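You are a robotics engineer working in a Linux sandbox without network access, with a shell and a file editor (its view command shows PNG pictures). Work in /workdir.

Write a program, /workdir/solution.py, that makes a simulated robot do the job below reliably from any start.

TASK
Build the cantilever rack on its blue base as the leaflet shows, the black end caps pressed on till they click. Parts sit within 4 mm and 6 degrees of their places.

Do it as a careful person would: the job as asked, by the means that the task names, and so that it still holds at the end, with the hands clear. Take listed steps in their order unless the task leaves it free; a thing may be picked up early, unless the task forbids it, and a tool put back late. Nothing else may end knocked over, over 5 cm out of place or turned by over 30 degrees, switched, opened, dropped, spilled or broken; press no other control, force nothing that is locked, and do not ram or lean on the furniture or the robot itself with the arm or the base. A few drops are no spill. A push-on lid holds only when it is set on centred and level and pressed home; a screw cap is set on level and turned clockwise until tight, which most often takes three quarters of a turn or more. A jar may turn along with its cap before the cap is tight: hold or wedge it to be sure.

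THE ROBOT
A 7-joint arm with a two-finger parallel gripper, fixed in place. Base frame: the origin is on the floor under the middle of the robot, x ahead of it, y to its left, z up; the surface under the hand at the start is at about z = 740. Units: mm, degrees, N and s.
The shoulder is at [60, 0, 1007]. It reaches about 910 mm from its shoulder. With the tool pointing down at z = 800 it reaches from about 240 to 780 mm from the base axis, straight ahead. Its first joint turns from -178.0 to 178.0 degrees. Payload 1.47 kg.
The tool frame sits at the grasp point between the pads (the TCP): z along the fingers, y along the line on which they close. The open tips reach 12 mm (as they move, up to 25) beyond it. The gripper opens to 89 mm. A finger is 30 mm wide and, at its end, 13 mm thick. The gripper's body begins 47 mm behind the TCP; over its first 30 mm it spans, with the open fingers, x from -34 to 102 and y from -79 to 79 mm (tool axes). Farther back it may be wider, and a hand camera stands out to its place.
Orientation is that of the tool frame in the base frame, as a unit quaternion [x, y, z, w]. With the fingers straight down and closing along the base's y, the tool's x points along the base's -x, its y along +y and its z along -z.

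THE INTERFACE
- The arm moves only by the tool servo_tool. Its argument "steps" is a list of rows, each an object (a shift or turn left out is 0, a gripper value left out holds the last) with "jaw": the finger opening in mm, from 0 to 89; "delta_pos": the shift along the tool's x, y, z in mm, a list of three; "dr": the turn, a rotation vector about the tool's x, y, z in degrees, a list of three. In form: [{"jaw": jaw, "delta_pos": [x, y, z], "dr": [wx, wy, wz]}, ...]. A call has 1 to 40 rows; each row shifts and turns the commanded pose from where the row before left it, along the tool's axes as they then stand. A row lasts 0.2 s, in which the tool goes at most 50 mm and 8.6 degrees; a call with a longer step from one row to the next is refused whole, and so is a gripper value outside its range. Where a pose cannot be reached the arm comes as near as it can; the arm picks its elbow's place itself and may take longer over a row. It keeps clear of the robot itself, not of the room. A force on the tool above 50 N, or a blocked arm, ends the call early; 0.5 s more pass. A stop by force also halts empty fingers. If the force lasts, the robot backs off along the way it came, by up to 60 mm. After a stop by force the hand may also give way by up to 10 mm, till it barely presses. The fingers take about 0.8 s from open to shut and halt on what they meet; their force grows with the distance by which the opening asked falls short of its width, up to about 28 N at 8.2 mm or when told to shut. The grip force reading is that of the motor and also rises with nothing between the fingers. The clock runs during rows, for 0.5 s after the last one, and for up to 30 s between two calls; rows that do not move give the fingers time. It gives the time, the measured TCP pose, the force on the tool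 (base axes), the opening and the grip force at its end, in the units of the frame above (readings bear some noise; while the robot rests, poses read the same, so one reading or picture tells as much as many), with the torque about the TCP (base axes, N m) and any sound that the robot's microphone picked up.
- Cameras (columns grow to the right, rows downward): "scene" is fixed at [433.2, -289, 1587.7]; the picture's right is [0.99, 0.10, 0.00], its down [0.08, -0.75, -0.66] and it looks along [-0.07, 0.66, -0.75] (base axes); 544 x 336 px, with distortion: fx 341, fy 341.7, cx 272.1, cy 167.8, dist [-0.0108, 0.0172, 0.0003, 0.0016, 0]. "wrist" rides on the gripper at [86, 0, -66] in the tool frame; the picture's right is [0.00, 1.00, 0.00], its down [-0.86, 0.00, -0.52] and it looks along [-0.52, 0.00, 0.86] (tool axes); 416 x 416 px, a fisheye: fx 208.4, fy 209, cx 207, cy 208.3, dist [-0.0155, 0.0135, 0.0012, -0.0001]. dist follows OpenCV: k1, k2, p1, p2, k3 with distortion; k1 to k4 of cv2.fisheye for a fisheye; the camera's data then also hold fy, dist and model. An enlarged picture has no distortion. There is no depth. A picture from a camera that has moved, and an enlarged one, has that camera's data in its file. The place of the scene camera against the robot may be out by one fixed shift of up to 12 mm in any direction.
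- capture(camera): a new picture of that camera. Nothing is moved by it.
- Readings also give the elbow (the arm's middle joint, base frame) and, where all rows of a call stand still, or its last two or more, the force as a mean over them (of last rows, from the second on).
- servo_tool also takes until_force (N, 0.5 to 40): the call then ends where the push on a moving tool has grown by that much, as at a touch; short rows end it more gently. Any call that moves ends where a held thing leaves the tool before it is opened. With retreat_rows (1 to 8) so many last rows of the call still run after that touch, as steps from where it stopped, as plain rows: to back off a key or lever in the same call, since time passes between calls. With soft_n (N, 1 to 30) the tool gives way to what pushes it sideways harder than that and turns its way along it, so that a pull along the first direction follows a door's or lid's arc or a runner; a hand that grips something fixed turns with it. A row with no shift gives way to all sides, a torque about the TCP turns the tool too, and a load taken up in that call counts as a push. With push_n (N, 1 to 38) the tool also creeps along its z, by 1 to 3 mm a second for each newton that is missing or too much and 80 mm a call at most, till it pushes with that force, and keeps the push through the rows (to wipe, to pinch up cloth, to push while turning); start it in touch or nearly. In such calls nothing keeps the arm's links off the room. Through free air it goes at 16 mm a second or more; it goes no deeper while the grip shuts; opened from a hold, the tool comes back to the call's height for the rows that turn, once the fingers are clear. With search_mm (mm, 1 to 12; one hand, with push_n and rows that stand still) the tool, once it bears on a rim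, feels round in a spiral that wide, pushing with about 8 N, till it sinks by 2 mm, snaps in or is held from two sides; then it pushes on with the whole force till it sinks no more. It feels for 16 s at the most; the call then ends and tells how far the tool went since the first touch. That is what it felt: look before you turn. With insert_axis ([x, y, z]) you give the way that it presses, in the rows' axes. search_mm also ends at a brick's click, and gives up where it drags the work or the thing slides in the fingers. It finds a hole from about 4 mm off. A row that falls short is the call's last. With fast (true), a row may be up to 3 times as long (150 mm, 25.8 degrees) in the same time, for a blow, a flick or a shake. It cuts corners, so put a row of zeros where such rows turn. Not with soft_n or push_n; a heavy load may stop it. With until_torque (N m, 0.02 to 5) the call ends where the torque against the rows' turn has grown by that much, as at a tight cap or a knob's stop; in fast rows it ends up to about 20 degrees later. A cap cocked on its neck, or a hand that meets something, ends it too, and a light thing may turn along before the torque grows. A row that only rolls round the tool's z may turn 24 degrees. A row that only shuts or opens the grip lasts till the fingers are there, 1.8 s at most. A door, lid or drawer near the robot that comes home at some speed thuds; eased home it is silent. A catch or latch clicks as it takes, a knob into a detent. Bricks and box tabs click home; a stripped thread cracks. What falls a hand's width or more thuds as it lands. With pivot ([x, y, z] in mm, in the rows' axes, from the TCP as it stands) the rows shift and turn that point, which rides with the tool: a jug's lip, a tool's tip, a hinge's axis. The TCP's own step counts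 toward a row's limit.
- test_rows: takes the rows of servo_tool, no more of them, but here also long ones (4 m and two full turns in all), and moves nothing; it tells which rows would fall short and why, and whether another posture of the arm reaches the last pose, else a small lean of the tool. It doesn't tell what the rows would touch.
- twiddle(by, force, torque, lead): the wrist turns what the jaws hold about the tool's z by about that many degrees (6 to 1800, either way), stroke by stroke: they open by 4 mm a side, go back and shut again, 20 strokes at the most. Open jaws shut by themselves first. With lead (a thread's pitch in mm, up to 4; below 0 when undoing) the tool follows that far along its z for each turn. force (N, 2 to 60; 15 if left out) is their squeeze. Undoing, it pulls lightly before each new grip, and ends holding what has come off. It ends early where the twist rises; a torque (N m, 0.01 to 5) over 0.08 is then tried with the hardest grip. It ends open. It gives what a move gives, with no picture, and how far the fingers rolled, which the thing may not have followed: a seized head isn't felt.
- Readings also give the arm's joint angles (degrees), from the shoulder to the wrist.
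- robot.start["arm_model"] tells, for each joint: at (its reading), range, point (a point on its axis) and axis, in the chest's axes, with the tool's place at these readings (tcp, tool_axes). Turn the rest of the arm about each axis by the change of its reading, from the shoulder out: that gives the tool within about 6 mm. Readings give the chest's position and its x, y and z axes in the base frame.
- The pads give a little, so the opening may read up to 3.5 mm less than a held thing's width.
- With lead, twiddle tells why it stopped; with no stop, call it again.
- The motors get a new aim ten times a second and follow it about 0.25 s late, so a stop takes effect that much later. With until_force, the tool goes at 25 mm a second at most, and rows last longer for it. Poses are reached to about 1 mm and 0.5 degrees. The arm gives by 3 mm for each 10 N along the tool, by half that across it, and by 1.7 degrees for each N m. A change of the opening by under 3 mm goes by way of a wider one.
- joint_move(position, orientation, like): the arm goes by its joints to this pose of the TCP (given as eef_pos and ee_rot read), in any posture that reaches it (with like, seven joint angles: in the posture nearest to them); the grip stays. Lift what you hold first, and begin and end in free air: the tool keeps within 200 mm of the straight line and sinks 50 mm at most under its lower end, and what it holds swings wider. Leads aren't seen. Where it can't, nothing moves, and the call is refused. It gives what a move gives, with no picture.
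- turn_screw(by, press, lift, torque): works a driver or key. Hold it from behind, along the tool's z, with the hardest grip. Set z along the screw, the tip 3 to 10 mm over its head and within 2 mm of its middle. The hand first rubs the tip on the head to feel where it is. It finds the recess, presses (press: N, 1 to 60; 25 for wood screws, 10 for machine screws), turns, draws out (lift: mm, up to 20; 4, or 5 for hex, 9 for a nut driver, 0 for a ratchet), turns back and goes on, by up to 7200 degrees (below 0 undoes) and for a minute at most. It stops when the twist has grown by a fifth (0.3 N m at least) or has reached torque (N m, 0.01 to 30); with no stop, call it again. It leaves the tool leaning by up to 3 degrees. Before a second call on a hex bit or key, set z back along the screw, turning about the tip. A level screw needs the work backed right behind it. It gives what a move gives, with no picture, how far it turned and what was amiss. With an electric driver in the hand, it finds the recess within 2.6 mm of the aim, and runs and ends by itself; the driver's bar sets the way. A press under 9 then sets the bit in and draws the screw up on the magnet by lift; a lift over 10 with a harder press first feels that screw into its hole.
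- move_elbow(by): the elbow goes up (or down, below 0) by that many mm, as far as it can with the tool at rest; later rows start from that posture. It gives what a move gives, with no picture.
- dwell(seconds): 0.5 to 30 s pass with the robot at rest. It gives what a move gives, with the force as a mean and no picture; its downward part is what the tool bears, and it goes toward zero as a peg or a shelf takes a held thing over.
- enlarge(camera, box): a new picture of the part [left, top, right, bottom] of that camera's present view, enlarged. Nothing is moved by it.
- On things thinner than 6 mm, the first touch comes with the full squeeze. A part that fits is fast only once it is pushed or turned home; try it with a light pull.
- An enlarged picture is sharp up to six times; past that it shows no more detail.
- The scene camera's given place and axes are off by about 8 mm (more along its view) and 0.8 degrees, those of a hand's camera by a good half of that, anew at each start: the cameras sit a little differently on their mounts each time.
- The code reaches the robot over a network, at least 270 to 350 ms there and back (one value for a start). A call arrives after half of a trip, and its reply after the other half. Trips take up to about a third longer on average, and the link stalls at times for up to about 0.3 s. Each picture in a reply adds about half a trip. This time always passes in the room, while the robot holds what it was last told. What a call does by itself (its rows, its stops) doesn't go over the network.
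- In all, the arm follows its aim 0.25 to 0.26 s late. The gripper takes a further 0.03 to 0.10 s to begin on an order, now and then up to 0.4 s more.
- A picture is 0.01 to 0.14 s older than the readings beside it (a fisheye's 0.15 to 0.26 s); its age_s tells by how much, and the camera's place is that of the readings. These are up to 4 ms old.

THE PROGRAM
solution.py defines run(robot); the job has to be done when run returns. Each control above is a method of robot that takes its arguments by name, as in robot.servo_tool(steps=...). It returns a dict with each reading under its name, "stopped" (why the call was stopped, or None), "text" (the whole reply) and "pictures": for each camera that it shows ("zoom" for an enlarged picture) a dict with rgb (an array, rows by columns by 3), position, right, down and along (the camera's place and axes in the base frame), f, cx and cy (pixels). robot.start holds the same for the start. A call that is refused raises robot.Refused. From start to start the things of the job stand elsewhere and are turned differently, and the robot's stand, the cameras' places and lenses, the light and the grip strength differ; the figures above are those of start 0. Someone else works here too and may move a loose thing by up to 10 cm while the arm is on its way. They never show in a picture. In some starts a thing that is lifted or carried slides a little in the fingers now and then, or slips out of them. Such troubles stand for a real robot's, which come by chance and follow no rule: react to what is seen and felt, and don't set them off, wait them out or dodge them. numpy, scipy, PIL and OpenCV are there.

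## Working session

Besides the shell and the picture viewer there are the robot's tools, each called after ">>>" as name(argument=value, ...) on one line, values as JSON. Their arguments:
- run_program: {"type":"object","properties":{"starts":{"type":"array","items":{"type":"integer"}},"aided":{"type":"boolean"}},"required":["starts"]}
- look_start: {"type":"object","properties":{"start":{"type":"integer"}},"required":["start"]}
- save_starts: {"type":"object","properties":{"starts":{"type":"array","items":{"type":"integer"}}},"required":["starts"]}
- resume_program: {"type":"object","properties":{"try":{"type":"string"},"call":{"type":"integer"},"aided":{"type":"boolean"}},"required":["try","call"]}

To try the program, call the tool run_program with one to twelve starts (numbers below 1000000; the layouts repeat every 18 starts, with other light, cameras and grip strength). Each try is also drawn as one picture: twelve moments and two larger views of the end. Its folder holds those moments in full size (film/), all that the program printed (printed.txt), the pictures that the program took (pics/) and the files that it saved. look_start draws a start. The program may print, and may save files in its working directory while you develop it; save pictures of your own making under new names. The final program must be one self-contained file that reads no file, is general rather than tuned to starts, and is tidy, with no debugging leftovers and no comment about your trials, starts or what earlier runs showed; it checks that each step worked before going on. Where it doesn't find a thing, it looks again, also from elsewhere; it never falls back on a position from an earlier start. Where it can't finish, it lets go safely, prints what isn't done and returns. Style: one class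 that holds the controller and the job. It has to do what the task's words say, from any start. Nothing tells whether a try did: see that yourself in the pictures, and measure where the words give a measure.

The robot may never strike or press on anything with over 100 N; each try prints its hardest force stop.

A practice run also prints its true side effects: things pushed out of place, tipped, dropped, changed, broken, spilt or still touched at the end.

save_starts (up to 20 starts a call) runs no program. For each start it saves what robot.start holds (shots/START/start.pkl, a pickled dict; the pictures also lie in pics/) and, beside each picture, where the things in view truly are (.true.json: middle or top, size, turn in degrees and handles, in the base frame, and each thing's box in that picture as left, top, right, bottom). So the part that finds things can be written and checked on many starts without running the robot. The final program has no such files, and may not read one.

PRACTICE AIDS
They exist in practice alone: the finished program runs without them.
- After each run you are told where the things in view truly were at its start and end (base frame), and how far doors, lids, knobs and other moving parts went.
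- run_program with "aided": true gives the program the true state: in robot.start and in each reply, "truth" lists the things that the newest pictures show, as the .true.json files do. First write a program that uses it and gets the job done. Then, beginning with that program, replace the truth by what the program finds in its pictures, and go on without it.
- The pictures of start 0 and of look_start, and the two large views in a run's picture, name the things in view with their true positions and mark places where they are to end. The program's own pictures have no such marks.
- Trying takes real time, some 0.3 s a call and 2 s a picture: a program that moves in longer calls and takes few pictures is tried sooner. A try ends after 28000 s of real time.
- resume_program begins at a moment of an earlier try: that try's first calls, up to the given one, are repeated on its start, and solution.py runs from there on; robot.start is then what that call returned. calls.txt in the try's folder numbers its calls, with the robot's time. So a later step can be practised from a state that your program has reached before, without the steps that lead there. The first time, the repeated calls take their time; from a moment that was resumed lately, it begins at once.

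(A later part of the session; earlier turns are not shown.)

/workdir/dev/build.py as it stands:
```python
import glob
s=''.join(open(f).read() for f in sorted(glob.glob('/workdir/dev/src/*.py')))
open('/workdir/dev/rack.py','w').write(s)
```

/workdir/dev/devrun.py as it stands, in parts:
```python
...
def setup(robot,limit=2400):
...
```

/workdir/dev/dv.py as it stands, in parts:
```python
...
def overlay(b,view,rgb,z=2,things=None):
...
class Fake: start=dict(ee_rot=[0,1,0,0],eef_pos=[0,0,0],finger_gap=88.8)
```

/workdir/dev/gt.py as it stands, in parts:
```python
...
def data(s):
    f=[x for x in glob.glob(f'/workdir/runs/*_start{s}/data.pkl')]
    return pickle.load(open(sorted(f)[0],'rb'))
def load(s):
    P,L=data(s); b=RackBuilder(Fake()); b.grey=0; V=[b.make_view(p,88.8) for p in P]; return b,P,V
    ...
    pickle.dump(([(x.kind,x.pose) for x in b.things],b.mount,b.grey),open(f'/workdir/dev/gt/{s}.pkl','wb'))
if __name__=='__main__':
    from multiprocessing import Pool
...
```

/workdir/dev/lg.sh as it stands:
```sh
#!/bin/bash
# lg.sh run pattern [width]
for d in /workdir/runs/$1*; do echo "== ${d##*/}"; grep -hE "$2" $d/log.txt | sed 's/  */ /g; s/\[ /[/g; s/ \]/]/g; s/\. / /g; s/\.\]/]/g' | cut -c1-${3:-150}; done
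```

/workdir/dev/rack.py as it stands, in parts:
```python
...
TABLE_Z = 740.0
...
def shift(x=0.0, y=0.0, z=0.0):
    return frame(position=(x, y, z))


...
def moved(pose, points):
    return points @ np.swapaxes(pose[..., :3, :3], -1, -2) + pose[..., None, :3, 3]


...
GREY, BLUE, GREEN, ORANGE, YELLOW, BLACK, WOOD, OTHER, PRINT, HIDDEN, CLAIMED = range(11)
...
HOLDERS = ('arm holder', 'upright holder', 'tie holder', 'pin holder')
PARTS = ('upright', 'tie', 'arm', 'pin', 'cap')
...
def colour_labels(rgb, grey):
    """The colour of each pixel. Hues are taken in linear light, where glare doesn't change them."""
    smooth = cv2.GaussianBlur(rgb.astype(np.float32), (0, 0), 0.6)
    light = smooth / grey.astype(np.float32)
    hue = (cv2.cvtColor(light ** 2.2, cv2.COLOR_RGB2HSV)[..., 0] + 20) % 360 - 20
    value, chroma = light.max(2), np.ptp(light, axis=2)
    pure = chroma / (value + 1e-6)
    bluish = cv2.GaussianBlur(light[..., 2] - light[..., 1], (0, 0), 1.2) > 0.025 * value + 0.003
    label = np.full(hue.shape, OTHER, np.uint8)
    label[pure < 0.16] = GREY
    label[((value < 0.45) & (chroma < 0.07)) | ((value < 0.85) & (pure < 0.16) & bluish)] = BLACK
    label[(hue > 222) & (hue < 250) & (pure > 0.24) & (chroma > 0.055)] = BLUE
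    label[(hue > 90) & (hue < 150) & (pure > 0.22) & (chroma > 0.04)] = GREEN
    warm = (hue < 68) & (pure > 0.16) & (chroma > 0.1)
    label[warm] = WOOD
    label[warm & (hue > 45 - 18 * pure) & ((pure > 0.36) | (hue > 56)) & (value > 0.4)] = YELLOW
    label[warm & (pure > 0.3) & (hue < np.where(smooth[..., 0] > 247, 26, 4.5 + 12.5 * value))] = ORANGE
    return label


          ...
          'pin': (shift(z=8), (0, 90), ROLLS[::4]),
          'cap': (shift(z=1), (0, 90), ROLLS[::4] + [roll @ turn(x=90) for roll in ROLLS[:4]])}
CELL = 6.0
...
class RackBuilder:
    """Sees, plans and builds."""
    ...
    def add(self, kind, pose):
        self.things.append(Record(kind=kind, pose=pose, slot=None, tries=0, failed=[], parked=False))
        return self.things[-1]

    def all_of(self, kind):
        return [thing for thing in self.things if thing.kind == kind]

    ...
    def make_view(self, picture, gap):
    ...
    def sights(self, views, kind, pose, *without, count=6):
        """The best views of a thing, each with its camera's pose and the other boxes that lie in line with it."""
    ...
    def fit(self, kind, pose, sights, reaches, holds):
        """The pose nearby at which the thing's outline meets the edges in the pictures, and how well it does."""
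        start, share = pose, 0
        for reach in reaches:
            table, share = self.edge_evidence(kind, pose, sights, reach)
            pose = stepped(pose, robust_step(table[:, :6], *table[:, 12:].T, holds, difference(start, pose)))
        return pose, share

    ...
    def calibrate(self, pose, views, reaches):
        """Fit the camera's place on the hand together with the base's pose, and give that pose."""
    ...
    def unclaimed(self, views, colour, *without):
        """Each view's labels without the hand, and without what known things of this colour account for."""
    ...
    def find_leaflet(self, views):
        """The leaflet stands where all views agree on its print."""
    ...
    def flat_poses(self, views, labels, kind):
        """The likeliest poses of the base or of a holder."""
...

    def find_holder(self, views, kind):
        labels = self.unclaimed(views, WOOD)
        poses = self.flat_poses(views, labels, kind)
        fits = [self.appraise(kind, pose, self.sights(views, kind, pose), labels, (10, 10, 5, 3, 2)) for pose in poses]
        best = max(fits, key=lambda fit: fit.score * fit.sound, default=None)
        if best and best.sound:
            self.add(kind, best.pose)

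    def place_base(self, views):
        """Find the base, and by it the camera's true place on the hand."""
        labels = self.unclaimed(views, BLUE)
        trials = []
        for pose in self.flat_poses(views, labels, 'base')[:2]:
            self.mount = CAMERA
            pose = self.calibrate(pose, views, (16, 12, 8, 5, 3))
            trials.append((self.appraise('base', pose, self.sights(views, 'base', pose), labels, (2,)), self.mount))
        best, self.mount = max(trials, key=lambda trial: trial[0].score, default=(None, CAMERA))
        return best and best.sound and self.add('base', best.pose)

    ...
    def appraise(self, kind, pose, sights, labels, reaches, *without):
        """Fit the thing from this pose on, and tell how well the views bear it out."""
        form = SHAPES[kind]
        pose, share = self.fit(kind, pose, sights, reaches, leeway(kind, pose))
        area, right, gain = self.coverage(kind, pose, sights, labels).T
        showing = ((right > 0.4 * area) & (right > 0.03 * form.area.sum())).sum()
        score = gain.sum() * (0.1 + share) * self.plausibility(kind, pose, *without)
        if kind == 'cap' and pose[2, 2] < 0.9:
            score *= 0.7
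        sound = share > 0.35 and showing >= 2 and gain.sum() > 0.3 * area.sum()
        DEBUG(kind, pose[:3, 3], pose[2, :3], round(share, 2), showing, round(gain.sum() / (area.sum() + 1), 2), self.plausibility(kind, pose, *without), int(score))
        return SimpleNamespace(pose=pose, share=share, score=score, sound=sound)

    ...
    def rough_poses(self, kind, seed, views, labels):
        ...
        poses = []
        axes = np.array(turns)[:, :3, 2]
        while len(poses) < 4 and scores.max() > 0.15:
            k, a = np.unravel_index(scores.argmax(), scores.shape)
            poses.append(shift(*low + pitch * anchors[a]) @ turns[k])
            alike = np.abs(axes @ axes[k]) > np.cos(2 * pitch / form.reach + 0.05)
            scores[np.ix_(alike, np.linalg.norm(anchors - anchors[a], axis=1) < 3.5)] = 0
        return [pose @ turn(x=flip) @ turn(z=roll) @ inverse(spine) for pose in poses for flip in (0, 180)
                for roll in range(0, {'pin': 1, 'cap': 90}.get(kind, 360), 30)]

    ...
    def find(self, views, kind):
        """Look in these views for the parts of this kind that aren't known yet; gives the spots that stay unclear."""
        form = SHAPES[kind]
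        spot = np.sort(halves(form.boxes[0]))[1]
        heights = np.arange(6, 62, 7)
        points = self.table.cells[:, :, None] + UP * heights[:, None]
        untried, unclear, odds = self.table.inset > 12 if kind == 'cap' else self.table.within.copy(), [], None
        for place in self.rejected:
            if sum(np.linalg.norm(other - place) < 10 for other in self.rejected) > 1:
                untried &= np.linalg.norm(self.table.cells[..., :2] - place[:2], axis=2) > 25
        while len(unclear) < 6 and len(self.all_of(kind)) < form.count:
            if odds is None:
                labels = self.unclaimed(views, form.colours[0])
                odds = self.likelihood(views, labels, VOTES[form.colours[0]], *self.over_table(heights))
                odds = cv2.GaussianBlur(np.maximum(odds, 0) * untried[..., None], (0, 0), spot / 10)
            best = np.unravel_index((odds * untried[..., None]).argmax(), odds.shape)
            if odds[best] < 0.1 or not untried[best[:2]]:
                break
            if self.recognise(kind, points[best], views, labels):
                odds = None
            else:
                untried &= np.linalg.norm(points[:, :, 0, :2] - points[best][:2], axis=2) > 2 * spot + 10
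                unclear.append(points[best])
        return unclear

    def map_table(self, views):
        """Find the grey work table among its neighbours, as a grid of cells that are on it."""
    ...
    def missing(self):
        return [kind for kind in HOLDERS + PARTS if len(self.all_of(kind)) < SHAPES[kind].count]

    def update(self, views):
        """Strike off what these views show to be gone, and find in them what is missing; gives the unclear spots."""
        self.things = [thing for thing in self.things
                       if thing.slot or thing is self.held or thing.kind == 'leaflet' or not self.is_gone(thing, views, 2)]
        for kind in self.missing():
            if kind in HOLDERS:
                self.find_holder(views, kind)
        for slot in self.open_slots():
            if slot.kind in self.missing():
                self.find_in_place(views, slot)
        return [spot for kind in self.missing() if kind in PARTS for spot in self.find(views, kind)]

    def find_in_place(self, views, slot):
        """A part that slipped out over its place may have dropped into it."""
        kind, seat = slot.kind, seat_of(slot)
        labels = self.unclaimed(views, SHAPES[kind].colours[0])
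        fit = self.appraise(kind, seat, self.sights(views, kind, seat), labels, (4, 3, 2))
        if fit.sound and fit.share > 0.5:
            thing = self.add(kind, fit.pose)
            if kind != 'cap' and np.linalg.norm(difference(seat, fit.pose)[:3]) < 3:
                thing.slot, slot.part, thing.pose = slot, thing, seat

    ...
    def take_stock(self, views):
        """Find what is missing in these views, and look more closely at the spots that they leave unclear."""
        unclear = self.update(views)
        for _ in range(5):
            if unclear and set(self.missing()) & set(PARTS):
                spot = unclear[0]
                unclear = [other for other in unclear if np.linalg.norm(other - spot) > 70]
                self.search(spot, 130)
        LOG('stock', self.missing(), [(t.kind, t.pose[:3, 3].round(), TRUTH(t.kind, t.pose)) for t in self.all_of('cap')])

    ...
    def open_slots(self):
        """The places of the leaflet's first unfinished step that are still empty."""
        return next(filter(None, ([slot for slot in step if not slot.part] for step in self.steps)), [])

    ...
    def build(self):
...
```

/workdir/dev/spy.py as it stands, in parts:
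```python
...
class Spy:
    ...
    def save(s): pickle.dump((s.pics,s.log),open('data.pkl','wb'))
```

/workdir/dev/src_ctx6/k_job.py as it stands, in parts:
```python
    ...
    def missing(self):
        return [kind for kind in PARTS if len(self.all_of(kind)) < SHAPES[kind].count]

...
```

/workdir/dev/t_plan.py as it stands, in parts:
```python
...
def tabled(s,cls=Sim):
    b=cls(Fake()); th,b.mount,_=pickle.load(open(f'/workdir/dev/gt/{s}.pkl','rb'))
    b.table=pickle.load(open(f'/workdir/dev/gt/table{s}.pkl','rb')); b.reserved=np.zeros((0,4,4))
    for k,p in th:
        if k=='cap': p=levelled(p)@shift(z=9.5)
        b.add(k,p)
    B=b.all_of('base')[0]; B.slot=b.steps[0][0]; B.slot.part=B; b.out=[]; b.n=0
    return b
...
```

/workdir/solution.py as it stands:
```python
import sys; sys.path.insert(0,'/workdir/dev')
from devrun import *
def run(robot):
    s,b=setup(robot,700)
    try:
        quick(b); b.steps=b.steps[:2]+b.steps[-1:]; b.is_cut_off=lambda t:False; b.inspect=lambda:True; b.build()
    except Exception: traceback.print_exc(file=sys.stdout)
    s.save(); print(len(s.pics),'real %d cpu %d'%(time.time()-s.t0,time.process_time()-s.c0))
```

View /tmp/m.png

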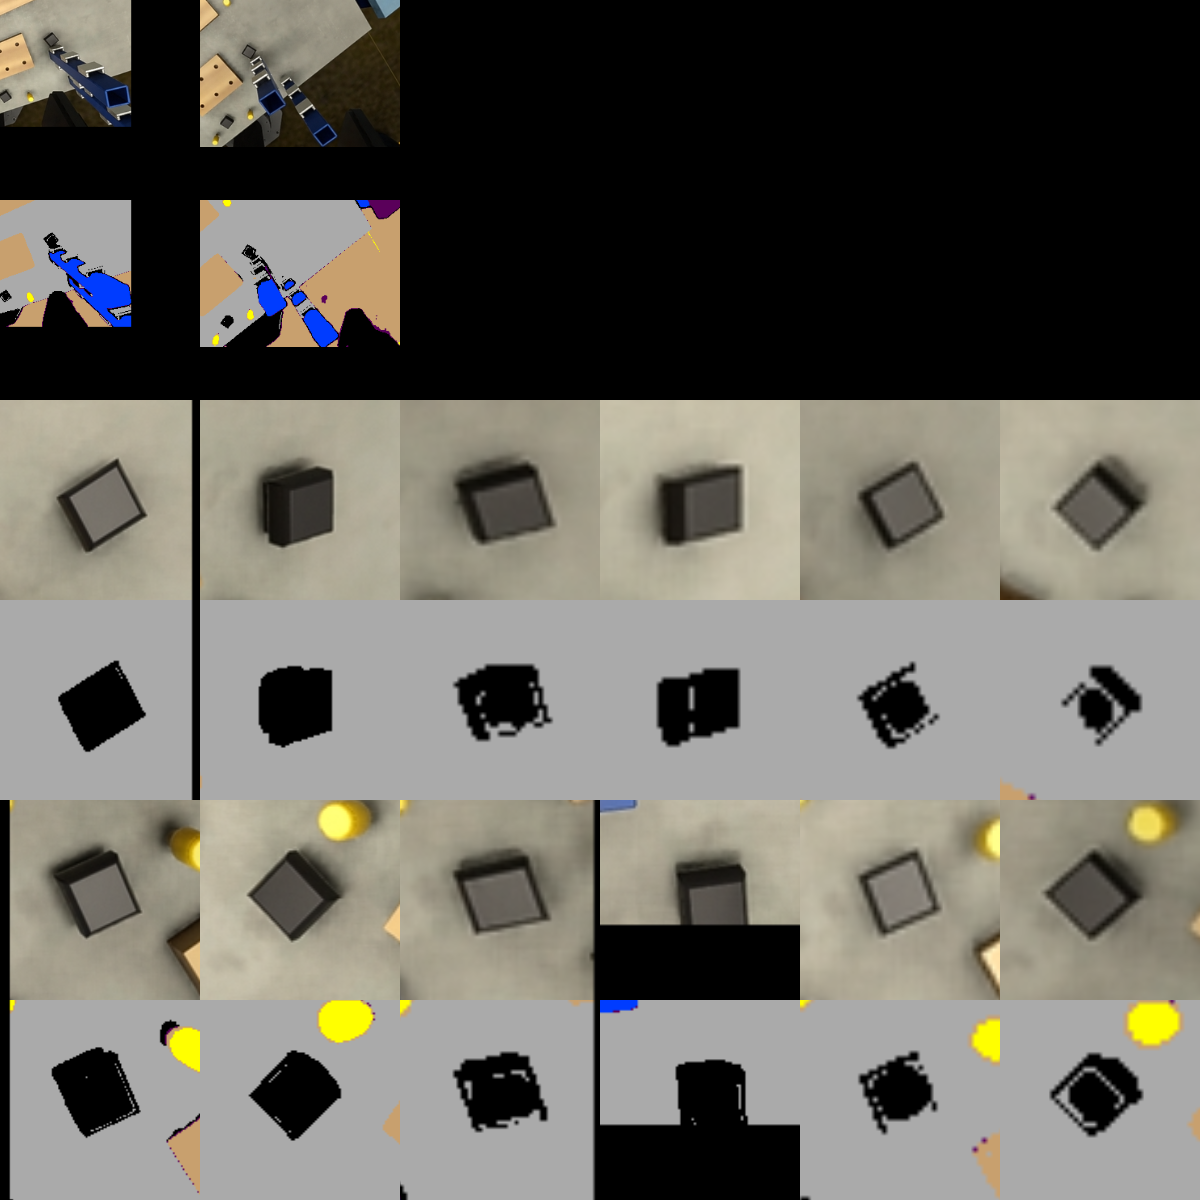

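```bash
cd /workdir/dev; export OMP_NUM_THREADS=1 OPENBLAS_NUM_THREADS=1; cat > ed.py <<'E'
def sub(f,a,b):
    import glob
    f,=glob.glob('/workdir/dev/src/%s_*.py'%f[0]); s=open(f).read(); assert s.count(a)==1,(f,s.count(a),a); open(f,'w').write(s.replace(a,b))
def cut(f,a,b,new):
    import glob
    f,=glob.glob('/workdir/dev/src/%s_*.py'%f[0]); s=open(f).read(); assert s.count(a)==1,(f,s.count(a),a); i=s.index(a); j=s.index(b,i+1) if b else len(s); open(f,'w').write(s[:i]+new+s[j:])
import atexit; atexit.register(lambda:exec(open('/workdir/dev/build.py').read(),{}))
E
python3 - <<'E'
from ed import *
sub('d',"""    label[((value < 0.45) & (chroma < 0.07)) | ((value < 0.85) & (pure < 0.16) & bluish)] = BLACK
""","""    dark = ((value < 0.45) & (chroma < 0.07)) | ((value < 0.85) & (pure < 0.16) & bluish)
    label[dark | ((cv2.morphologyEx(np.uint8(dark), cv2.MORPH_CLOSE, np.ones((4, 4))) > 0) & (value < 0.7))] = BLACK
""".replace('(4, 4)','(3, 3)'))
sub('d',"'cap': (shift(z=1), (0, 90),","'cap': (shift(z=1), (0,),")
sub('g',"""                odds = cv2.GaussianBlur(np.maximum(odds, 0) * untried[..., None], (0, 0), spot / 10)
""","""                odds = np.maximum(odds, 0)
                odds = cv2.GaussianBlur(odds, (0, 0), spot / 10) - 1.5 * cv2.GaussianBlur(odds, (0, 0), 6)
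""")
sub('g',"untried, unclear, odds = self.table.inset > 12 if kind == 'cap' else self.table.within.copy(), [], None","untried, unclear, odds = self.table.inset > (5 if kind == 'cap' else -20), [], None")
sub('g',"for roll in range(0, {'pin': 1, 'cap': 90}.get(kind, 360), 30)]","for roll in {'pin': [0], 'cap': range(0, 90, 15)}.get(kind, range(0, 360, 30))]")
cut('g',"    def find_holder(","    def place_base",'''    def find_holders(self, views):
        """Find the wooden holders that aren't known yet, the clearest first, since they look much alike."""
        while True:
            labels = self.unclaimed(views, WOOD)
            fits = [(self.appraise(kind, pose, self.sights(views, kind, pose), labels, (10, 10, 5, 3, 2)), kind)
                    for kind in HOLDERS if not self.all_of(kind) for pose in self.flat_poses(views, labels, kind)]
            fits = [(fit.score * fit.share, fit.pose, kind) for fit, kind in fits if fit.sound]
            if not fits:
                return
            _, pose, kind = max(fits, key=lambda fit: fit[0])
            self.add(kind, pose)

''')
cut('k',"        for kind in self.missing():\n            if kind in HOLDERS:","    def find_in_place",'''        self.find_holders(views)
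        for slot in self.open_slots():
            if slot.kind in self.missing():
                self.find_in_place(views, slot)
        unclear = [spot for kind in self.missing() for spot in self.find(views, kind) if kind in self.missing()]
        self.find_holders(views)
        return unclear

''')
sub('k',"for kind in HOLDERS + PARTS if","for kind in PARTS if")
sub('k',"if unclear and set(self.missing()) & set(PARTS):","if unclear and self.missing():")
E
time python3 t_see.py $(seq 45 66) 2>&1 | sort -n | cut -c1-220
```

```text
45 L9 21 {} [] [(607, 335, 746, 0), (398, 88, 749, 0)] unclear []
46 L10 21 {} ['tie@[478, 408, 762] d2 a180'] [(604, -34, 749, 0), (515, 37, 749, 0)] unclear []
47 L11 23 {} ['arm@[216, -135, 750] d20 a87', 'tie@[477, -268, 762] d2 a180', 'tie@[622, -388, 760] d18 a87'] [(311, -728, 749, 0), (375, -668, 749, 0)] unclear []
48 L12 22 {'cap': 1} [] [(478, 309, 749, 0)] unclear [[702, 924], [738, 912], [492, 924], [342, 918], [450, 924], [270, 924]]
49 L13 19 {} ['arm@[59, 310, 754] d4 a6'] [(581, 294, 749, 0), (683, 504, 748, 0)] unclear []
50 L14 23 {'upright': 1} ['upright@[502, -51, 859] d87 a3'] [(572, 52, 749, 0), (389, 93, 749, 0)] unclear [[480, -72], [510, -48], [720, -198], [-150, 672], [474, -24], [852, -72]]
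51 L15 17 {} ['tie@[499, -281, 762] d5 a180'] [(292, -648, 747, 0), (254, -466, 749, 0)] unclear []
52 L16 17 {} [] [(248, 286, 749, 0), (94, 222, 739, 179)] unclear []
53 L17 17 {} [] [(437, -189, 749, 0), (386, -152, 749, 0)] unclear []
54 L0 22 {} ['arm@[-12, 468, 746] d26 a179'] [(561, 49, 749, 0), (328, 154, 749, 0)] unclear []
55 L1 21 {} ['tie@[530, 449, 761] d4 a10'] [(753, 18, 748, 0), (810, 295, 748, 0)] unclear []
56 L2 23 {'upright': 1, 'pin': 1} ['upright@[594, 84, 860] d158 a105', 'pin@[609, 31, 758] d146 a93', 'pin@[491, 114, 754] d7 a25'] [(646, 99, 748, 0), (518, 35, 748, 0)] unclear [[594, 84], [180, 1068], [720, -120], [60
57 L3 20 {'cap': 1} [] [(476, 386, 749, 0)] unclear [[132, 978], [282, 978], [282, 300], [696, 966], [408, 978], [444, 978]]
58 L4 22 {} ['arm@[-119, 391, 750] d4 a8'] [(616, 340, 748, 0), (414, 470, 748, 0)] unclear []
59 L5 23 {} ['tie@[308, 516, 762] d1 a180', 'tie@[306, 566, 762] d1 a180'] [(511, 289, 749, 0), (438, 568, 749, 0)] unclear []
60 L6 26 {} ['tie@[424, 476, 788] d25 a180'] [(671, 20, 748, 0), (629, 54, 748, 0)] unclear []
61 L7 19 {} ['arm@[330, 600, 759] d19 a90', 'tie@[513, 323, 762] d5 a5', 'tie@[563, 311, 765] d1 a180'] [(447, -63, 750, 0), (286, 244, 749, 0)] unclear []
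62 L8 22 {} [] [(367, -35, 748, 0), (714, 99, 749, 0)] unclear []
63 L9 29 {} [] [(606, 335, 748, 0), (398, 87, 748, 0)] unclear []
64 L10 26 {} ['tie@[478, 408, 762] d1 a180', 'tie@[501, 475, 762] d1 a180'] [(515, 39, 749, 0), (604, -32, 749, 0)] unclear []
65 L11 20 {} ['tie@[477, -268, 762] d3 a180', 'tie@[622, -388, 760] d17 a85'] [(375, -669, 748, 0), (311, -728, 748, 0)] unclear []
66 L12 22 {} [] [(479, 310, 748, 0), (555, 571, 749, 0)] unclear []
real	4m23.261s
user	8m17.195s
sys	0m2.633s
```

```bash
cd /workdir/dev; export OMP_NUM_THREADS=1 OPENBLAS_NUM_THREADS=1; python3 - <<'E'
from ed import *
sub('g',"""        sound = share > 0.35 and showing >= 2 and gain.sum() > 0.3 * area.sum()
""","""        sound = share > 0.35 and showing >= 2 and gain.sum() > 0.3 * area.sum()
        sound &= moved(pose, form.vertices)[:, 2].min() > TABLE_Z - 6
""")
import pickle,shutil
shutil.copytree('gt','gt_old')
for s in range(45,63):
    th,m,g=pickle.load(open(f'gt/{s}.pkl','rb')); new=pickle.load(open(f'/tmp/w{66 if s==48 else s}.pkl','rb'))[0]
    caps=[(k,p) for k,p in new if k=='cap' and p[2,3]>744]
    if s==52: caps+=[(k,p) for k,p in th if k=='cap' and p[1,3]>700]
    th=[(k,p) for k,p in th if k!='cap' and 'holder' not in k]+[(k,p) for k,p in new if 'holder' in k]+caps
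    pickle.dump((th,m,g),open(f'gt/{s}.pkl','wb'))
E
cat > sol_full.py <<'E'
import sys; sys.path.insert(0,'/workdir/dev')
from devrun import *
def run(robot):
    s,b=setup(robot,2700)
    try: b.run()
    except Exception: traceback.print_exc(file=sys.stdout)
    s.save(); print(len(s.pics),'real %d cpu %d'%(time.time()-s.t0,time.process_time()-s.c0))
E
cp sol_full.py ../solution.py
```

```text
(no output)
```

>>> run_program(starts=[117,123,126,136], aided=true)

```text
start 117: the program ran to its end; ended at 685 s after 416 calls; force stops 0; side effects: cant post on the floor; picture: runs/020_start117/film.png
truly, at the start (base frame, mm): blue rack base middle [312.0, 279.0, 771.0], turned 44.0 degrees; blue upright middle [420.0, 190.0, 860.0], turned 157.0 degrees; blue upright middle [752.0, 353.0, 763.0], turned 137.0 degrees; orange arm middle [112.0, 417.0, 755.0], turned 136.0 degrees; yellow stop pin middle [584.0, 57.0, 759.0], turned 31.0 degrees; orange arm middle [231.0, 487.0, 755.0], turned -132.0 degrees; yellow stop pin middle [510.0, -29.0, 759.0], turned 83.0 degrees; orange arm middle [199.0, 354.0, 750.0], turned 111.0 degrees; yellow stop pin middle [648.0, 24.0, 759.0], turned -143.0 degrees; orange arm middle [223.0, 706.0, 750.0], turned 22.0 degrees; yellow stop pin middle [534.0, 271.0, 759.0], turned 150.0 degrees; orange arm middle [172.0, 603.0, 759.0], turned 131.0 degrees; yellow stop pin middle [681.0, 54.0, 759.0], turned 10.0 degrees; orange arm middle [292.0, 551.0, 759.0], turned 148.0 degrees; yellow stop pin middle [328.0, 445.0, 759.0], turned -126.0 degrees; green back tie middle [431.0, 403.0, 762.0], turned -45.0 degrees
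truly, at the end (base frame, mm): blue rack base middle [312.0, 279.0, 771.0], turned 44.0 degrees; blue upright middle [342.0, 378.0, 882.0], turned 44.0 degrees; blue upright middle [279.0, 174.0, 12.0], turned 58.0 degrees; orange arm middle [112.0, 417.0, 755.0], turned 136.0 degrees; yellow stop pin middle [584.0, 57.0, 759.0], turned 31.0 degrees; orange arm middle [231.0, 487.0, 755.0], turned -132.0 degrees; yellow stop pin middle [510.0, -29.0, 759.0], turned 83.0 degrees; orange arm middle [199.0, 354.0, 750.0], turned 111.0 degrees; yellow stop pin middle [648.0, 24.0, 759.0], turned -143.0 degrees; orange arm middle [223.0, 706.0, 750.0], turned 22.0 degrees; yellow stop pin middle [534.0, 271.0, 759.0], turned 150.0 degrees; orange arm middle [172.0, 603.0, 759.0], turned 131.0 degrees; yellow stop pin middle [681.0, 54.0, 759.0], turned 10.0 degrees; orange arm middle [292.0, 551.0, 759.0], turned 148.0 degrees; yellow stop pin middle [328.0, 445.0, 759.0], turned -126.0 degrees; green back tie middle [431.0, 403.0, 762.0], turned -45.0 degrees
Not done. Still to be fitted: upright, tie, tie, arm, arm, pin, pin, arm, arm, pin, pin, arm, arm, pin, pin, cap, cap.
122 real 982 cpu 117

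start 123: the program ran to its end; ended at 171 s after 102 calls; force stops 0; side effects: none; picture: runs/020_start123/film.png
truly, at the start (base frame, mm): blue rack base middle [350.0, -270.0, 771.0], turned -90.0 degrees; blue upright middle [452.0, -548.0, 878.0], turned 39.0 degrees; blue upright middle [565.0, -638.0, 860.0], turned 96.0 degrees; orange arm middle [488.0, 131.0, 750.0], turned 40.0 degrees; yellow stop pin middle [232.0, -541.0, 759.0], turned 171.0 degrees; orange arm middle [217.0, -273.0, 750.0], turned 0.0 degrees; yellow stop pin middle [502.0, -427.0, 759.0], turned 95.0 degrees; orange arm middle [336.0, 120.0, 750.0], turned 150.0 degrees; yellow stop pin middle [582.0, -499.0, 759.0], turned -22.0 degrees; orange arm middle [454.0, -106.0, 774.0], turned 44.0 degrees; yellow stop pin middle [351.0, -671.0, 759.0], turned 16.0 degrees; orange arm middle [559.0, 65.0, 750.0], turned 176.0 degrees; yellow stop pin middle [339.0, -407.0, 759.0], turned -7.0 degrees; orange arm middle [384.0, -101.0, 759.0], turned 50.0 degrees; yellow stop pin middle [229.0, -508.0, 759.0], turned -131.0 degrees; green back tie middle [500.0, -281.0, 762.0], turned -98.0 degrees
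truly, at the end (base frame, mm): blue rack base middle [350.0, -270.0, 771.0], turned -90.0 degrees; blue upright middle [452.0, -548.0, 878.0], turned 39.0 degrees; blue upright middle [565.0, -638.0, 860.0], turned 96.0 degrees; orange arm middle [488.0, 131.0, 750.0], turned 40.0 degrees; yellow stop pin middle [232.0, -541.0, 759.0], turned 171.0 degrees; yellow stop pin middle [502.0, -427.0, 759.0], turned 95.0 degrees; orange arm middle [336.0, 120.0, 750.0], turned 150.0 degrees; yellow stop pin middle [582.0, -499.0, 759.0], turned -22.0 degrees; orange arm middle [454.0, -106.0, 774.0], turned 44.0 degrees; yellow stop pin middle [351.0, -671.0, 759.0], turned 16.0 degrees; orange arm middle [559.0, 65.0, 750.0], turned 176.0 degrees; orange arm middle [384.0, -101.0, 759.0], turned 50.0 degrees; yellow stop pin middle [229.0, -508.0, 759.0], turned -131.0 degrees; green back tie middle [500.0, -281.0, 762.0], turned -98.0 degrees; green back tie middle [618.0, -318.0, 747.0], turned 56.0 degrees; black end cap middle [255.0, -466.0, 750.0], turned -68.0 degrees
Traceback (most recent call last):
  File "solution.py", line 5, in run
    try: b.run()
         ~~~~~^^
  File "/workdir/dev/rack.py", line 2042, in run
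    self.explore()
    ~~~~~~~~~~~~^^
  File "/workdir/dev/rack.py", line 1933, in explore
    self.take_stock(views)
    ~~~~~~~~~~~~~~~^^^^^^^
  File "/workdir/dev/rack.py", line 1909, in take_stock
    self.search(spot, 130)
    ~~~~~~~~~~~^^^^^^^^^^^
  File "/workdir/dev/rack.py", line 1876, in search
    unclear = self.update(self.look_round(spot, reach, 3, distances=(300 + reach / 2, 380 + reach / 2)))
  File "/workdir/dev/rack.py", line 1859, in update
    unclear = [spot for kind in self.missing() for spot in self.find(views, kind) if kind in self.missing()]
                                                           ~~~~~~~~~^^^^^^^^^^^^^
  File "/workdir/dev/rack.py", line 1084, in find
    odds = self.likelihood(views, labels, VOTES[form.colours[0]], *self.over_table(heights))
  File "/workdir/dev/rack.py", line 893, in likelihood
    return total[..., 0] / np.maximum(total[..., 1], 2)
           ~~~~~^^^^^^^^
TypeError: 'int' object is not subscriptable
32 real 248 cpu 33

start 126: the program ran to its end; ended at 1144 s after 645 calls; force stops 0; side effects: none; picture: runs/020_start126/film.png
truly, at the start (base frame, mm): blue rack base middle [262.0, 375.0, 771.0], turned -48.0 degrees; blue upright middle [705.0, 274.0, 860.0], turned -17.0 degrees; blue upright middle [602.0, 323.0, 878.0], turned -112.0 degrees; orange arm middle [-5.0, 618.0, 774.0], turned -61.0 degrees; yellow stop pin middle [468.0, 388.0, 759.0], turned 28.0 degrees; orange arm middle [22.0, 569.0, 774.0], turned -61.0 degrees; yellow stop pin middle [413.0, 37.0, 759.0], turned 177.0 degrees; orange arm middle [-58.0, 664.0, 750.0], turned 149.0 degrees; yellow stop pin middle [350.0, 108.0, 759.0], turned -162.0 degrees; orange arm middle [137.0, 704.0,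 773.0], turned -37.0 degrees; yellow stop pin middle [294.0, 203.0, 759.0], turned 148.0 degrees; orange arm middle [147.0, 567.0, 774.0], turned -15.0 degrees; yellow stop pin middle [621.0, 149.0, 759.0], turned -17.0 degrees; orange arm middle [-12.0, 469.0, 746.0], turned 153.0 degrees; yellow stop pin middle [528.0, 181.0, 759.0], turned -156.0 degrees; green back tie middle [433.0, 483.0, 762.0], turned 80.0 degrees
truly, at the end (base frame, mm): blue rack base middle [262.0, 375.0, 771.0], turned -48.0 degrees; blue upright middle [239.0, 474.0, 882.0], turned -48.0 degrees; blue upright middle [358.0, 340.0, 882.0], turned -48.0 degrees; orange arm middle [193.0, 434.0, 876.0], turned -48.0 degrees; yellow stop pin middle [163.0, 406.0, 979.0], turned -43.0 degrees; orange arm middle [194.0, 434.0, 798.0], turned -48.0 degrees; yellow stop pin middle [164.0, 407.0, 901.0], turned 35.0 degrees; orange arm middle [311.0, 299.0, 954.0], turned -48.0 degrees; yellow stop pin middle [283.0, 272.0, 901.0], turned 52.0 degrees; orange arm middle [313.0, 299.0, 798.0], turned -48.0 degrees; yellow stop pin middle [281.0, 272.0, 979.0], turned -59.0 degrees; orange arm middle [312.0, 299.0, 876.0], turned -48.0 degrees; yellow stop pin middle [283.0, 274.0, 823.0], turned -60.0 degrees; orange arm middle [192.0, 433.0, 954.0], turned -48.0 degrees; yellow stop pin middle [164.0, 408.0, 823.0], turned -70.0 degrees; green back tie middle [314.0, 421.0, 817.0], turned -48.0 degrees
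The rack is built.
130 real 1686 cpu 124

start 136: the program ran to its end; ended at 1808 s after 974 calls; force stops 0; side effects: none; picture: runs/020_start136/film.png
truly, at the start (base frame, mm): blue rack base middle [403.0, 304.0, 771.0], turned -45.0 degrees; blue upright middle [656.0, 102.0, 860.0], turned 112.0 degrees; blue upright middle [693.0, 396.0, 860.0], turned 97.0 degrees; orange arm middle [119.0, 461.0, 770.0], turned 152.0 degrees; yellow stop pin middle [731.0, 38.0, 759.0], turned -105.0 degrees; orange arm middle [137.0, 601.0, 750.0], turned 53.0 degrees; yellow stop pin middle [703.0, 11.0, 759.0], turned 6.0 degrees; orange arm middle [242.0, 436.0, 759.0], turned 147.0 degrees; yellow stop pin middle [318.0, 212.0, 759.0], turned -103.0 degrees; orange arm middle [289.0, 625.0, 770.0], turned -7.0 degrees; yellow stop pin middle [474.0, 76.0, 759.0], turned 82.0 degrees; orange arm middle [632.0, 481.0, 750.0], turned 11.0 degrees; yellow stop pin middle [441.0, 125.0, 759.0], turned 162.0 degrees; orange arm middle [53.0, 541.0, 750.0], turned -129.0 degrees; yellow stop pin middle [396.0, 137.0, 759.0], turned -84.0 degrees; green back tie middle [479.0, 409.0, 762.0], turned -50.0 degrees
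truly, at the end (base frame, mm): blue rack base middle [403.0, 304.0, 771.0], turned -45.0 degrees; blue upright middle [501.0, 275.0, 882.0], turned -45.0 degrees; blue upright middle [374.0, 402.0, 882.0], turned -45.0 degrees; orange arm middle [458.0, 231.0, 876.0], turned -45.0 degrees; yellow stop pin middle [431.0, 203.0, 823.0], turned -76.0 degrees; orange arm middle [330.0, 358.0, 954.0], turned -45.0 degrees; yellow stop pin middle [302.0, 332.0, 823.0], turned -26.0 degrees; orange arm middle [330.0, 359.0, 876.0], turned -45.0 degrees; yellow stop pin middle [429.0, 203.0, 979.0], turned 176.0 degrees; orange arm middle [459.0, 232.0, 798.0], turned -45.0 degrees; yellow stop pin middle [430.0, 203.0, 901.0], turned -177.0 degrees; orange arm middle [457.0, 231.0, 954.0], turned -45.0 degrees; yellow stop pin middle [302.0, 331.0, 901.0], turned -158.0 degrees; orange arm middle [331.0, 359.0, 798.0], turned -45.0 degrees; yellow stop pin middle [302.0, 331.0, 979.0], turned -103.0 degrees; green back tie middle [452.0, 352.0, 917.0], turned -45.0 degrees
The rack is built.
187 real 2482 cpu 198
```

```bash
cd /workdir/dev; ./lg.sh 020 "STUCK|ODD|REFUSED|search|stock|errands|UNSEAT|examine|inspect|SLID|END|mount" 170 | grep -v "heard': 'snap" | head -120
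```

```text
== 020_start117
73 141s mount [0.3 4.2 0.8 -0.1 0.3 0] T[-0.5 0.7 0.3] tilt 0/0
73 194s stock [] [('cap', array([606., 335., 749]), ''), ('cap', array([398., 88., 748]), '')]
73 223s errands [('upright', array([751., 354., 762]))]
115 339s STUCK the upright slipped out of the fingers
124 356s search [751.8 353.7 755] []
149 449s STUCK the upright did not go home
157 502s STUCK the upright did not go home
159 511s REFUSED 159 joint_move it found no way there; nothing moved [30 30 -1 87 3 120 -4]
161 517s STUCK the upright slipped out of the fingers
162 519s ODD {'heard': 'thud'}
170 533s search [371.4 195.4 755] ['upright']
230 638s stock ['upright'] [('cap', array([606., 335., 749]), ''), ('cap', array([398., 88., 748]), '')]
292 752s stock ['upright'] [('cap', array([606., 335., 749]), ''), ('cap', array([398., 88., 748]), '')]
353 859s stock ['upright'] [('cap', array([606., 335., 749]), ''), ('cap', array([398., 88., 748]), '')]
413 976s stock ['upright'] [('cap', array([606., 335., 749]), ''), ('cap', array([398., 88., 748]), '')]
413 976s END ['upright']
== 020_start123
74 140s mount [1.3 -2.7 -6.1 0.1 -0.3 0.2] T[0.8 0.3 0.3] tilt 0/0
83 216s search [294 -648 755] ['upright', 'cap']
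93 233s search [198 156 755] ['upright', 'cap']
102 248s search [882 192 755] ['upright', 'cap']
== 020_start126
71 140s mount [1.1 -1.9 3 -0.1 -0.1 0.3] T[0.9 -0.3 0.5] tilt 0/0
71 194s stock [] [('cap', array([564., 50., 751]), ''), ('cap', array([330., 156., 748]), '')]
71 206s errands []
439 1118s grip arm SLID [-2.4 0.5 -1.8 -0.2] 0.19 0.65 0.85 T[-1.1 0.8 0.4] tilt 15/16 G[6 -0 17]
611 1582s grip cap SLID [-2 -0.3 2.2 -0.6] 0.66 0.95 0.63 
630 1647s inspect [0.1 -0.1 -0.1 0 -0 0.1] 0.59 True T[1.1 -0.4 0.4] tilt 0/0
642 1677s examine pin [0.2 0.4 0.5 -1.3 -3.9 22.4] 0.51 True T[1.6 -0.9 1] tilt 4/1
642 1678s END []
== 020_start136
73 142s mount [0.3 5.9 -4.7 -0.3 0.1 0.2] T[0.6 0.2 0.2] tilt 0/0
82 229s search [396 138 755] []
82 229s stock [] [('cap', array([605., -34., 748]), ''), ('cap', array([515., 38., 748]), '')]
82 252s errands [('arm', array([242., 436., 759]))]
174 468s REFUSED 174 joint_move it found no way there; nothing moved [44 6 -0 78 -0 58 -89]
179 483s grip tie SLID [-0.2 0.3 1 4.7] 0.50 0.66 0.85 T?
208 554s grip tie SLID [-3.3 0 -0.1 1.5] 0.60 0.77 0.90 T?
230 607s grip tie SLID [-3.6 0.2 -0.1 1.6] 0.60 0.77 0.93 T?
255 664s grip tie SLID [-4 0.1 -1 1.6] 0.55 0.76 0.89 T?
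279 717s grip tie SLID [-2.4 0.1 -1.9 0.9] 0.59 0.76 0.91 T?
305 770s grip tie SLID [-3.4 0.1 -0.1 1.4] 0.56 0.75 0.87 T?
330 826s grip tie SLID [-2.6 0.1 -1 1.3] 0.57 0.77 0.92 T?
355 880s grip tie SLID [-3.1 0.2 -0.6 2.1] 0.57 0.76 0.91 T?
379 941s grip tie SLID [-2.5 0.1 -1.1 0.9] 0.57 0.75 0.91 T?
401 997s grip tie SLID [-3.3 0.1 -0.6 1.7] 0.56 0.74 0.90 T?
428 1059s grip tie SLID [-3.2 0.1 -1.9 1.5] 0.56 0.74 0.93 T?
453 1114s grip tie SLID [-2.1 0.1 -2.4 1.8] 0.54 0.76 0.87 T?
575 1458s grip arm SLID [-2.2 0.4 2.5 1.7] 0.79 0.94 0.92 T[-2 -0.6 0.6] tilt 2/2 G[-1 1 38]
662 1763s grip pin SLID [-1.1 0.3 -0.4 -2.2] 0.61 0.76 0.73 T[0.1 -0 -1.3] tilt 2/0 G[-1 0 25]
708 1843s grip arm SLID [-0.3 0.2 1.2 -4.6] 0.31 0.89 0.79 T[-1.6 0.8 -0.6] tilt 5/5 G[9 -1 22]
816 2101s REFUSED 816 joint_move it found no way there; nothing moved [94 23 0 103 -57 127 47]
971 2478s inspect [-0.4 0.7 -0 0 0 -0.1] 0.69 True T[0.7 0.6 0.2] tilt 0/0
971 2478s END []
```

View /workdir/runs/020_start126/film.png

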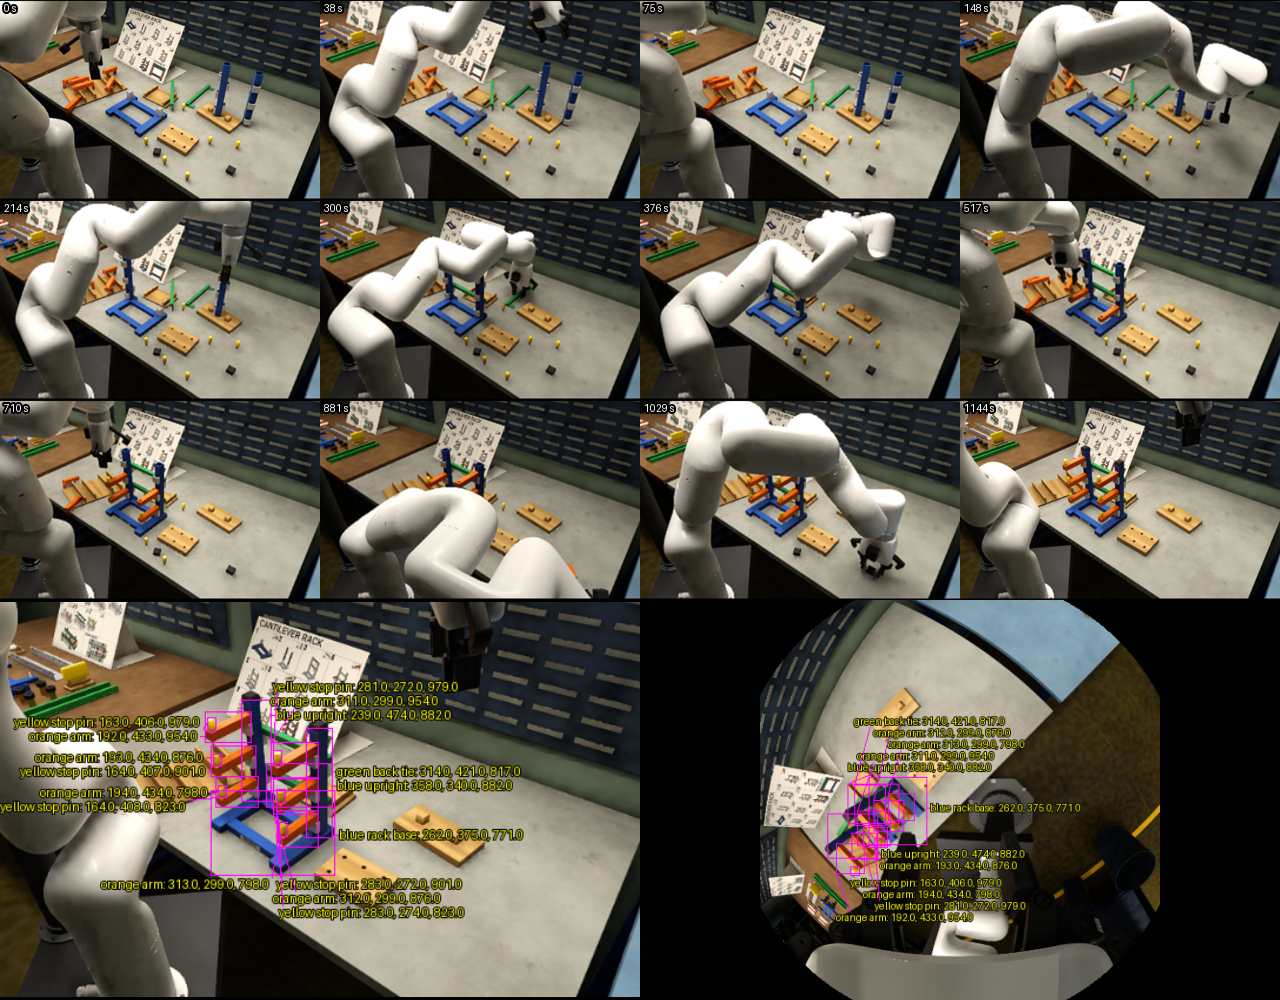

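```bash
cd /workdir/dev; f(){ sed 's/  */ /g; s/\[ /[/g; s/ \]/]/g; s/\. / /g; s/\.\]/]/g' | cut -c1-150; }; awk '$1>=73 && $1<=162' ../runs/020_start117/log.txt | grep -v "trim\|stock" | f; echo; awk '$1>=190 && $1<=262' ../runs/020_start136/log.txt | grep -v "trim\|stock" | f
```

```text
73 141s mount [0.3 4.2 0.8 -0.1 0.3 0] T[-0.5 0.7 0.3] tilt 0/0
73 223s errands [('upright', array([751., 354., 762]))]
73 235s plan upright 3.9 [420 190 860] [-0 -20 19] [0 0.7 -0.7] [41 29 0 96 -19 96 -21] 
81 266s confirm upright [-0 -0.3 -0.3 -0.1 -0.2 -0.4] 0.77 [0.9 0.6] T[-0.2 0.6 -0.1] tilt 0/0
84 272s took [0.6 -0.2 0.1 -0 -0.2 -0.2] 24.5 27.7
88 281s grip upright [-0.4 0.5 0.9 0.5] 0.45 0.48 0.53 T[-0.2 -0.4 -0.5] tilt 0/0 G[1 1 28]
88 281s plan upright 0.7 [342 378 882] [0 -19 20] [-0 0.7 -0.7] [32 11 -0 121 48 68 52] 
92 293s grip upright [-0.4 0.9 0.9 0.5] 0.40 0.44 0.46 T[-0.3 0.5 -0.2] tilt 0/1 G[1 -0 28]
92 293s bearer base [0.2 0.6 -0 -0 -0 0] 0.55 T[-0.8 1.2 0.3] tilt 0/0
97 305s in [-0.1 -0.2 0.2 0.1 0 0.1] [0.5 -1.3 -3.3] stopped in row 14: 
101 311s seated upright [-0.5 -0.8 0 0.3 -0.1 -0] 0.73 [0.9] T[-0.2 -0.1 0.2] tilt 0/0
101 313s plan upright 25.8 [751 354 762] [0 25 -35] [-0 -1 -0] [36 67 -0 49 -39 63 7] ASKEW
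109 327s confirm upright [-0.7 0.3 0.5 -0.1 0 0.1] 0.8 [1 1] T[-0.4 1 -0.5] tilt 90/90
112 334s took [-0.5 -0.1 0.3 -0.1 -0.1 0.1] 29.7 28.0
115 339s STUCK the upright slipped out of the fingers
124 356s search [751.8 353.7 755] []
124 359s plan upright 25.9 [759 346 763] [0 25 -35] [-0 -1 -0] [36 68 -0 48 -41 63 8] ASKEW
132 375s confirm upright [-0.2 -0.4 0.5 -0.1 0 2.1] 0.83 [1 1] T[0.8 -0.1 -0.4] tilt 90/90
135 381s took [0.4 0.4 0 0 -0.1 -0.2] 29.8 27.6
139 391s shares 0.47 0.39
139 391s grip upright [-0.5 0.4 5.1 -1] 0.33 0.48 0.47 T[1 1.2 -4.1] tilt 90/90 G[35 -2 29]
139 391s plan upright 7.4 [212 254 882] [-0 25 -36] [-0 -1 -0] [97 39 -0 116 -40 109 165] 
143 415s grip upright [0.5 -0.2 -0 -1.8] 0.43 0.47 0.44 T[0.4 2.3 -4.6] tilt 0/1 G[35 -2 29]
143 415s bearer base [0.5 -1.6 0 -0 -0 0.1] 0.76 T[0.7 0.4 0.3] tilt 0/0
146 420s in [-0.3 -0.3 40.2 0.2 -0 -0.2] [-0.6 -0.1 -4.5] stopped in row 3: 
147 443s felt [0.2 -0.1 40.1 -0.1 -0.2 1] [0.2 1 0.1] None 
149 449s STUCK the upright did not go home
149 450s plan upright 8.6 [213 253 882] [0 25 -35] [-0 -1 0] [96 39 -0 116 -40 109 165] 
152 457s grip upright [0.6 0.2 -0.2 -2.9] 0.42 0.47 0.41 T[0.5 2.2 -4.6] tilt 0/0 G[35 -2 29]
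152 457s bearer base [-0.1 -0 0 -0 -0 -0.1] 0.82 T[0.6 0.3 0.3] tilt 0/0
154 465s in [-0.4 0.7 40.3 -0.1 -0.1 -0] [0.8 0.5 -4.9] stopped in row 3: 
155 496s felt [0.7 2 40 -0.3 0.2 -0.2] [-2 -0.2 5.3] None 
157 502s STUCK the upright did not go home
157 503s plan down 10.4 [600 -42 860] [0 25 -35] [-0 -1 0] [-33 63 0 77 67 108 -143] 
159 511s REFUSED 159 joint_move it found no way there; nothing moved [30 30 -1 87 3 120 -4]
161 517s STUCK the upright slipped out of the fingers
162 519s ODD {'heard': 'thud'}

201 535s confirm tie [-1.5 -0.1 -2.1 -0.5 -0.3 0] 0.85 [0.8 0.9] T?
204 542s took [0.5 0.5 -0 0.2 0.1 -0.2] 15.3 27.6
208 554s shares 0.72 0.9
208 554s grip tie SLID [-3.3 0 -0.1 1.5] 0.60 0.77 0.90 T?
208 555s plan down 18.4 [636 42 840] [-39 -0 33] [0 -0 -1] [-24 61 -0 69 70 110 -134] 
211 563s grip tie [0.1 0.1 -0.3 -0.2] 0.80 0.81 0.93 T?
213 571s down [1.5 -0.1 0 -0 0.3 -0.1] [-0.3 0.4 -0.1]
215 574s plan tie 9.0 [636 42 840] [-36 0 34] [0 0 -1] [-24 63 -0 68 71 111 -135] 
224 592s confirm tie [-1.5 -0.3 2.1 0.1 -0.2 0] 0.85 [0.8 0.9] T?
226 597s took [-0.2 -0.1 -0.6 -0.1 0.1 -0.1] 14.8 27.7
230 607s shares 0.74 0.93
230 607s grip tie SLID [-3.6 0.2 -0.1 1.6] 0.60 0.77 0.93 T?
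230 607s plan down 18.4 [636 42 840] [-40 -0 33] [0 -0 -1] [-24 61 -0 69 70 110 -134] 
233 614s grip tie [0.2 0 -0.3 0.2] 0.76 0.79 0.86 T?
235 621s down [1.4 -0.4 -0.4 -0.1 -0 0.1] [-0.1 -0.4 -0.1]
237 625s plan tie 9.0 [636 42 840] [-36 0 34] [0 0 -1] [-24 63 -0 69 71 111 -135] 
248 646s confirm tie [-2 -0 2.5 -0.5 -0.3 0] 0.86 [0.9 0.9] T?
251 653s took [0.2 0.1 0.2 -0.1 -0.1 0.2] 15.2 27.8
255 664s shares 0.72 0.89
255 664s grip tie SLID [-4 0.1 -1 1.6] 0.55 0.76 0.89 T?
255 665s plan down 18.4 [636 42 840] [-40 -0 33] [0 -0 -1] [-24 61 -0 69 70 110 -134] 
258 671s grip tie [0.2 -0 -0.2 0.1] 0.77 0.78 0.89 T?
260 678s down [1.1 0.5 0.4 -0.1 0.3 0] [0.3 0.7 0]
262 681s plan tie 9.0 [636 42 840] [-36 0 34] [0 0 -1] [-24 63 -0 68 71 111 -134] 
```

```bash
cd /workdir/dev; export OMP_NUM_THREADS=1 OPENBLAS_NUM_THREADS=1; cat > t10.py <<'E'
# replay exploration of a run
from gt import *
def replay(run,n=None):
    P,L=pickle.load(open(f'/workdir/runs/{run}/data.pkl','rb')); b=RackBuilder(Fake()); P=P[:n]
    V=[b.make_view(p,p['gap']) for p in P]; return b,P,V
if __name__=='__main__':
    b,P,V=replay(sys.argv[1],23)
    b.map_table(V[:3]); b.find_leaflet(V[:21]); B=b.place_base(V[3:21])
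    B.pose=b.calibrate(B.pose,V[3:],(6,4,3,2,2)); b.map_table(V); B.slot=b.steps[0][0]; B.slot.part=B
    print(b.update(V[3:]),b.missing())
    pickle.dump(([(x.kind,x.pose) for x in b.things],b.mount,b.table),open('/tmp/w0.pkl','wb'))
    ims=[cv2.resize(overlay(b,v,p['rgb'],1),(260,260),interpolation=cv2.INTER_AREA) for p,v in zip(P[3:],V[3:])]
    cv2.imwrite('/tmp/m.png',np.vstack([np.hstack(ims[k:k+5]) for k in range(0,20,5)])[...,::-1])
E
python3 t10.py 020_start123
```

```text
[array([ 294., -648.,  746.]), array([198., 156., 788.]), array([882., 192., 767.]), array([ 876., -858.,  760.])] ['upright', 'cap']
```

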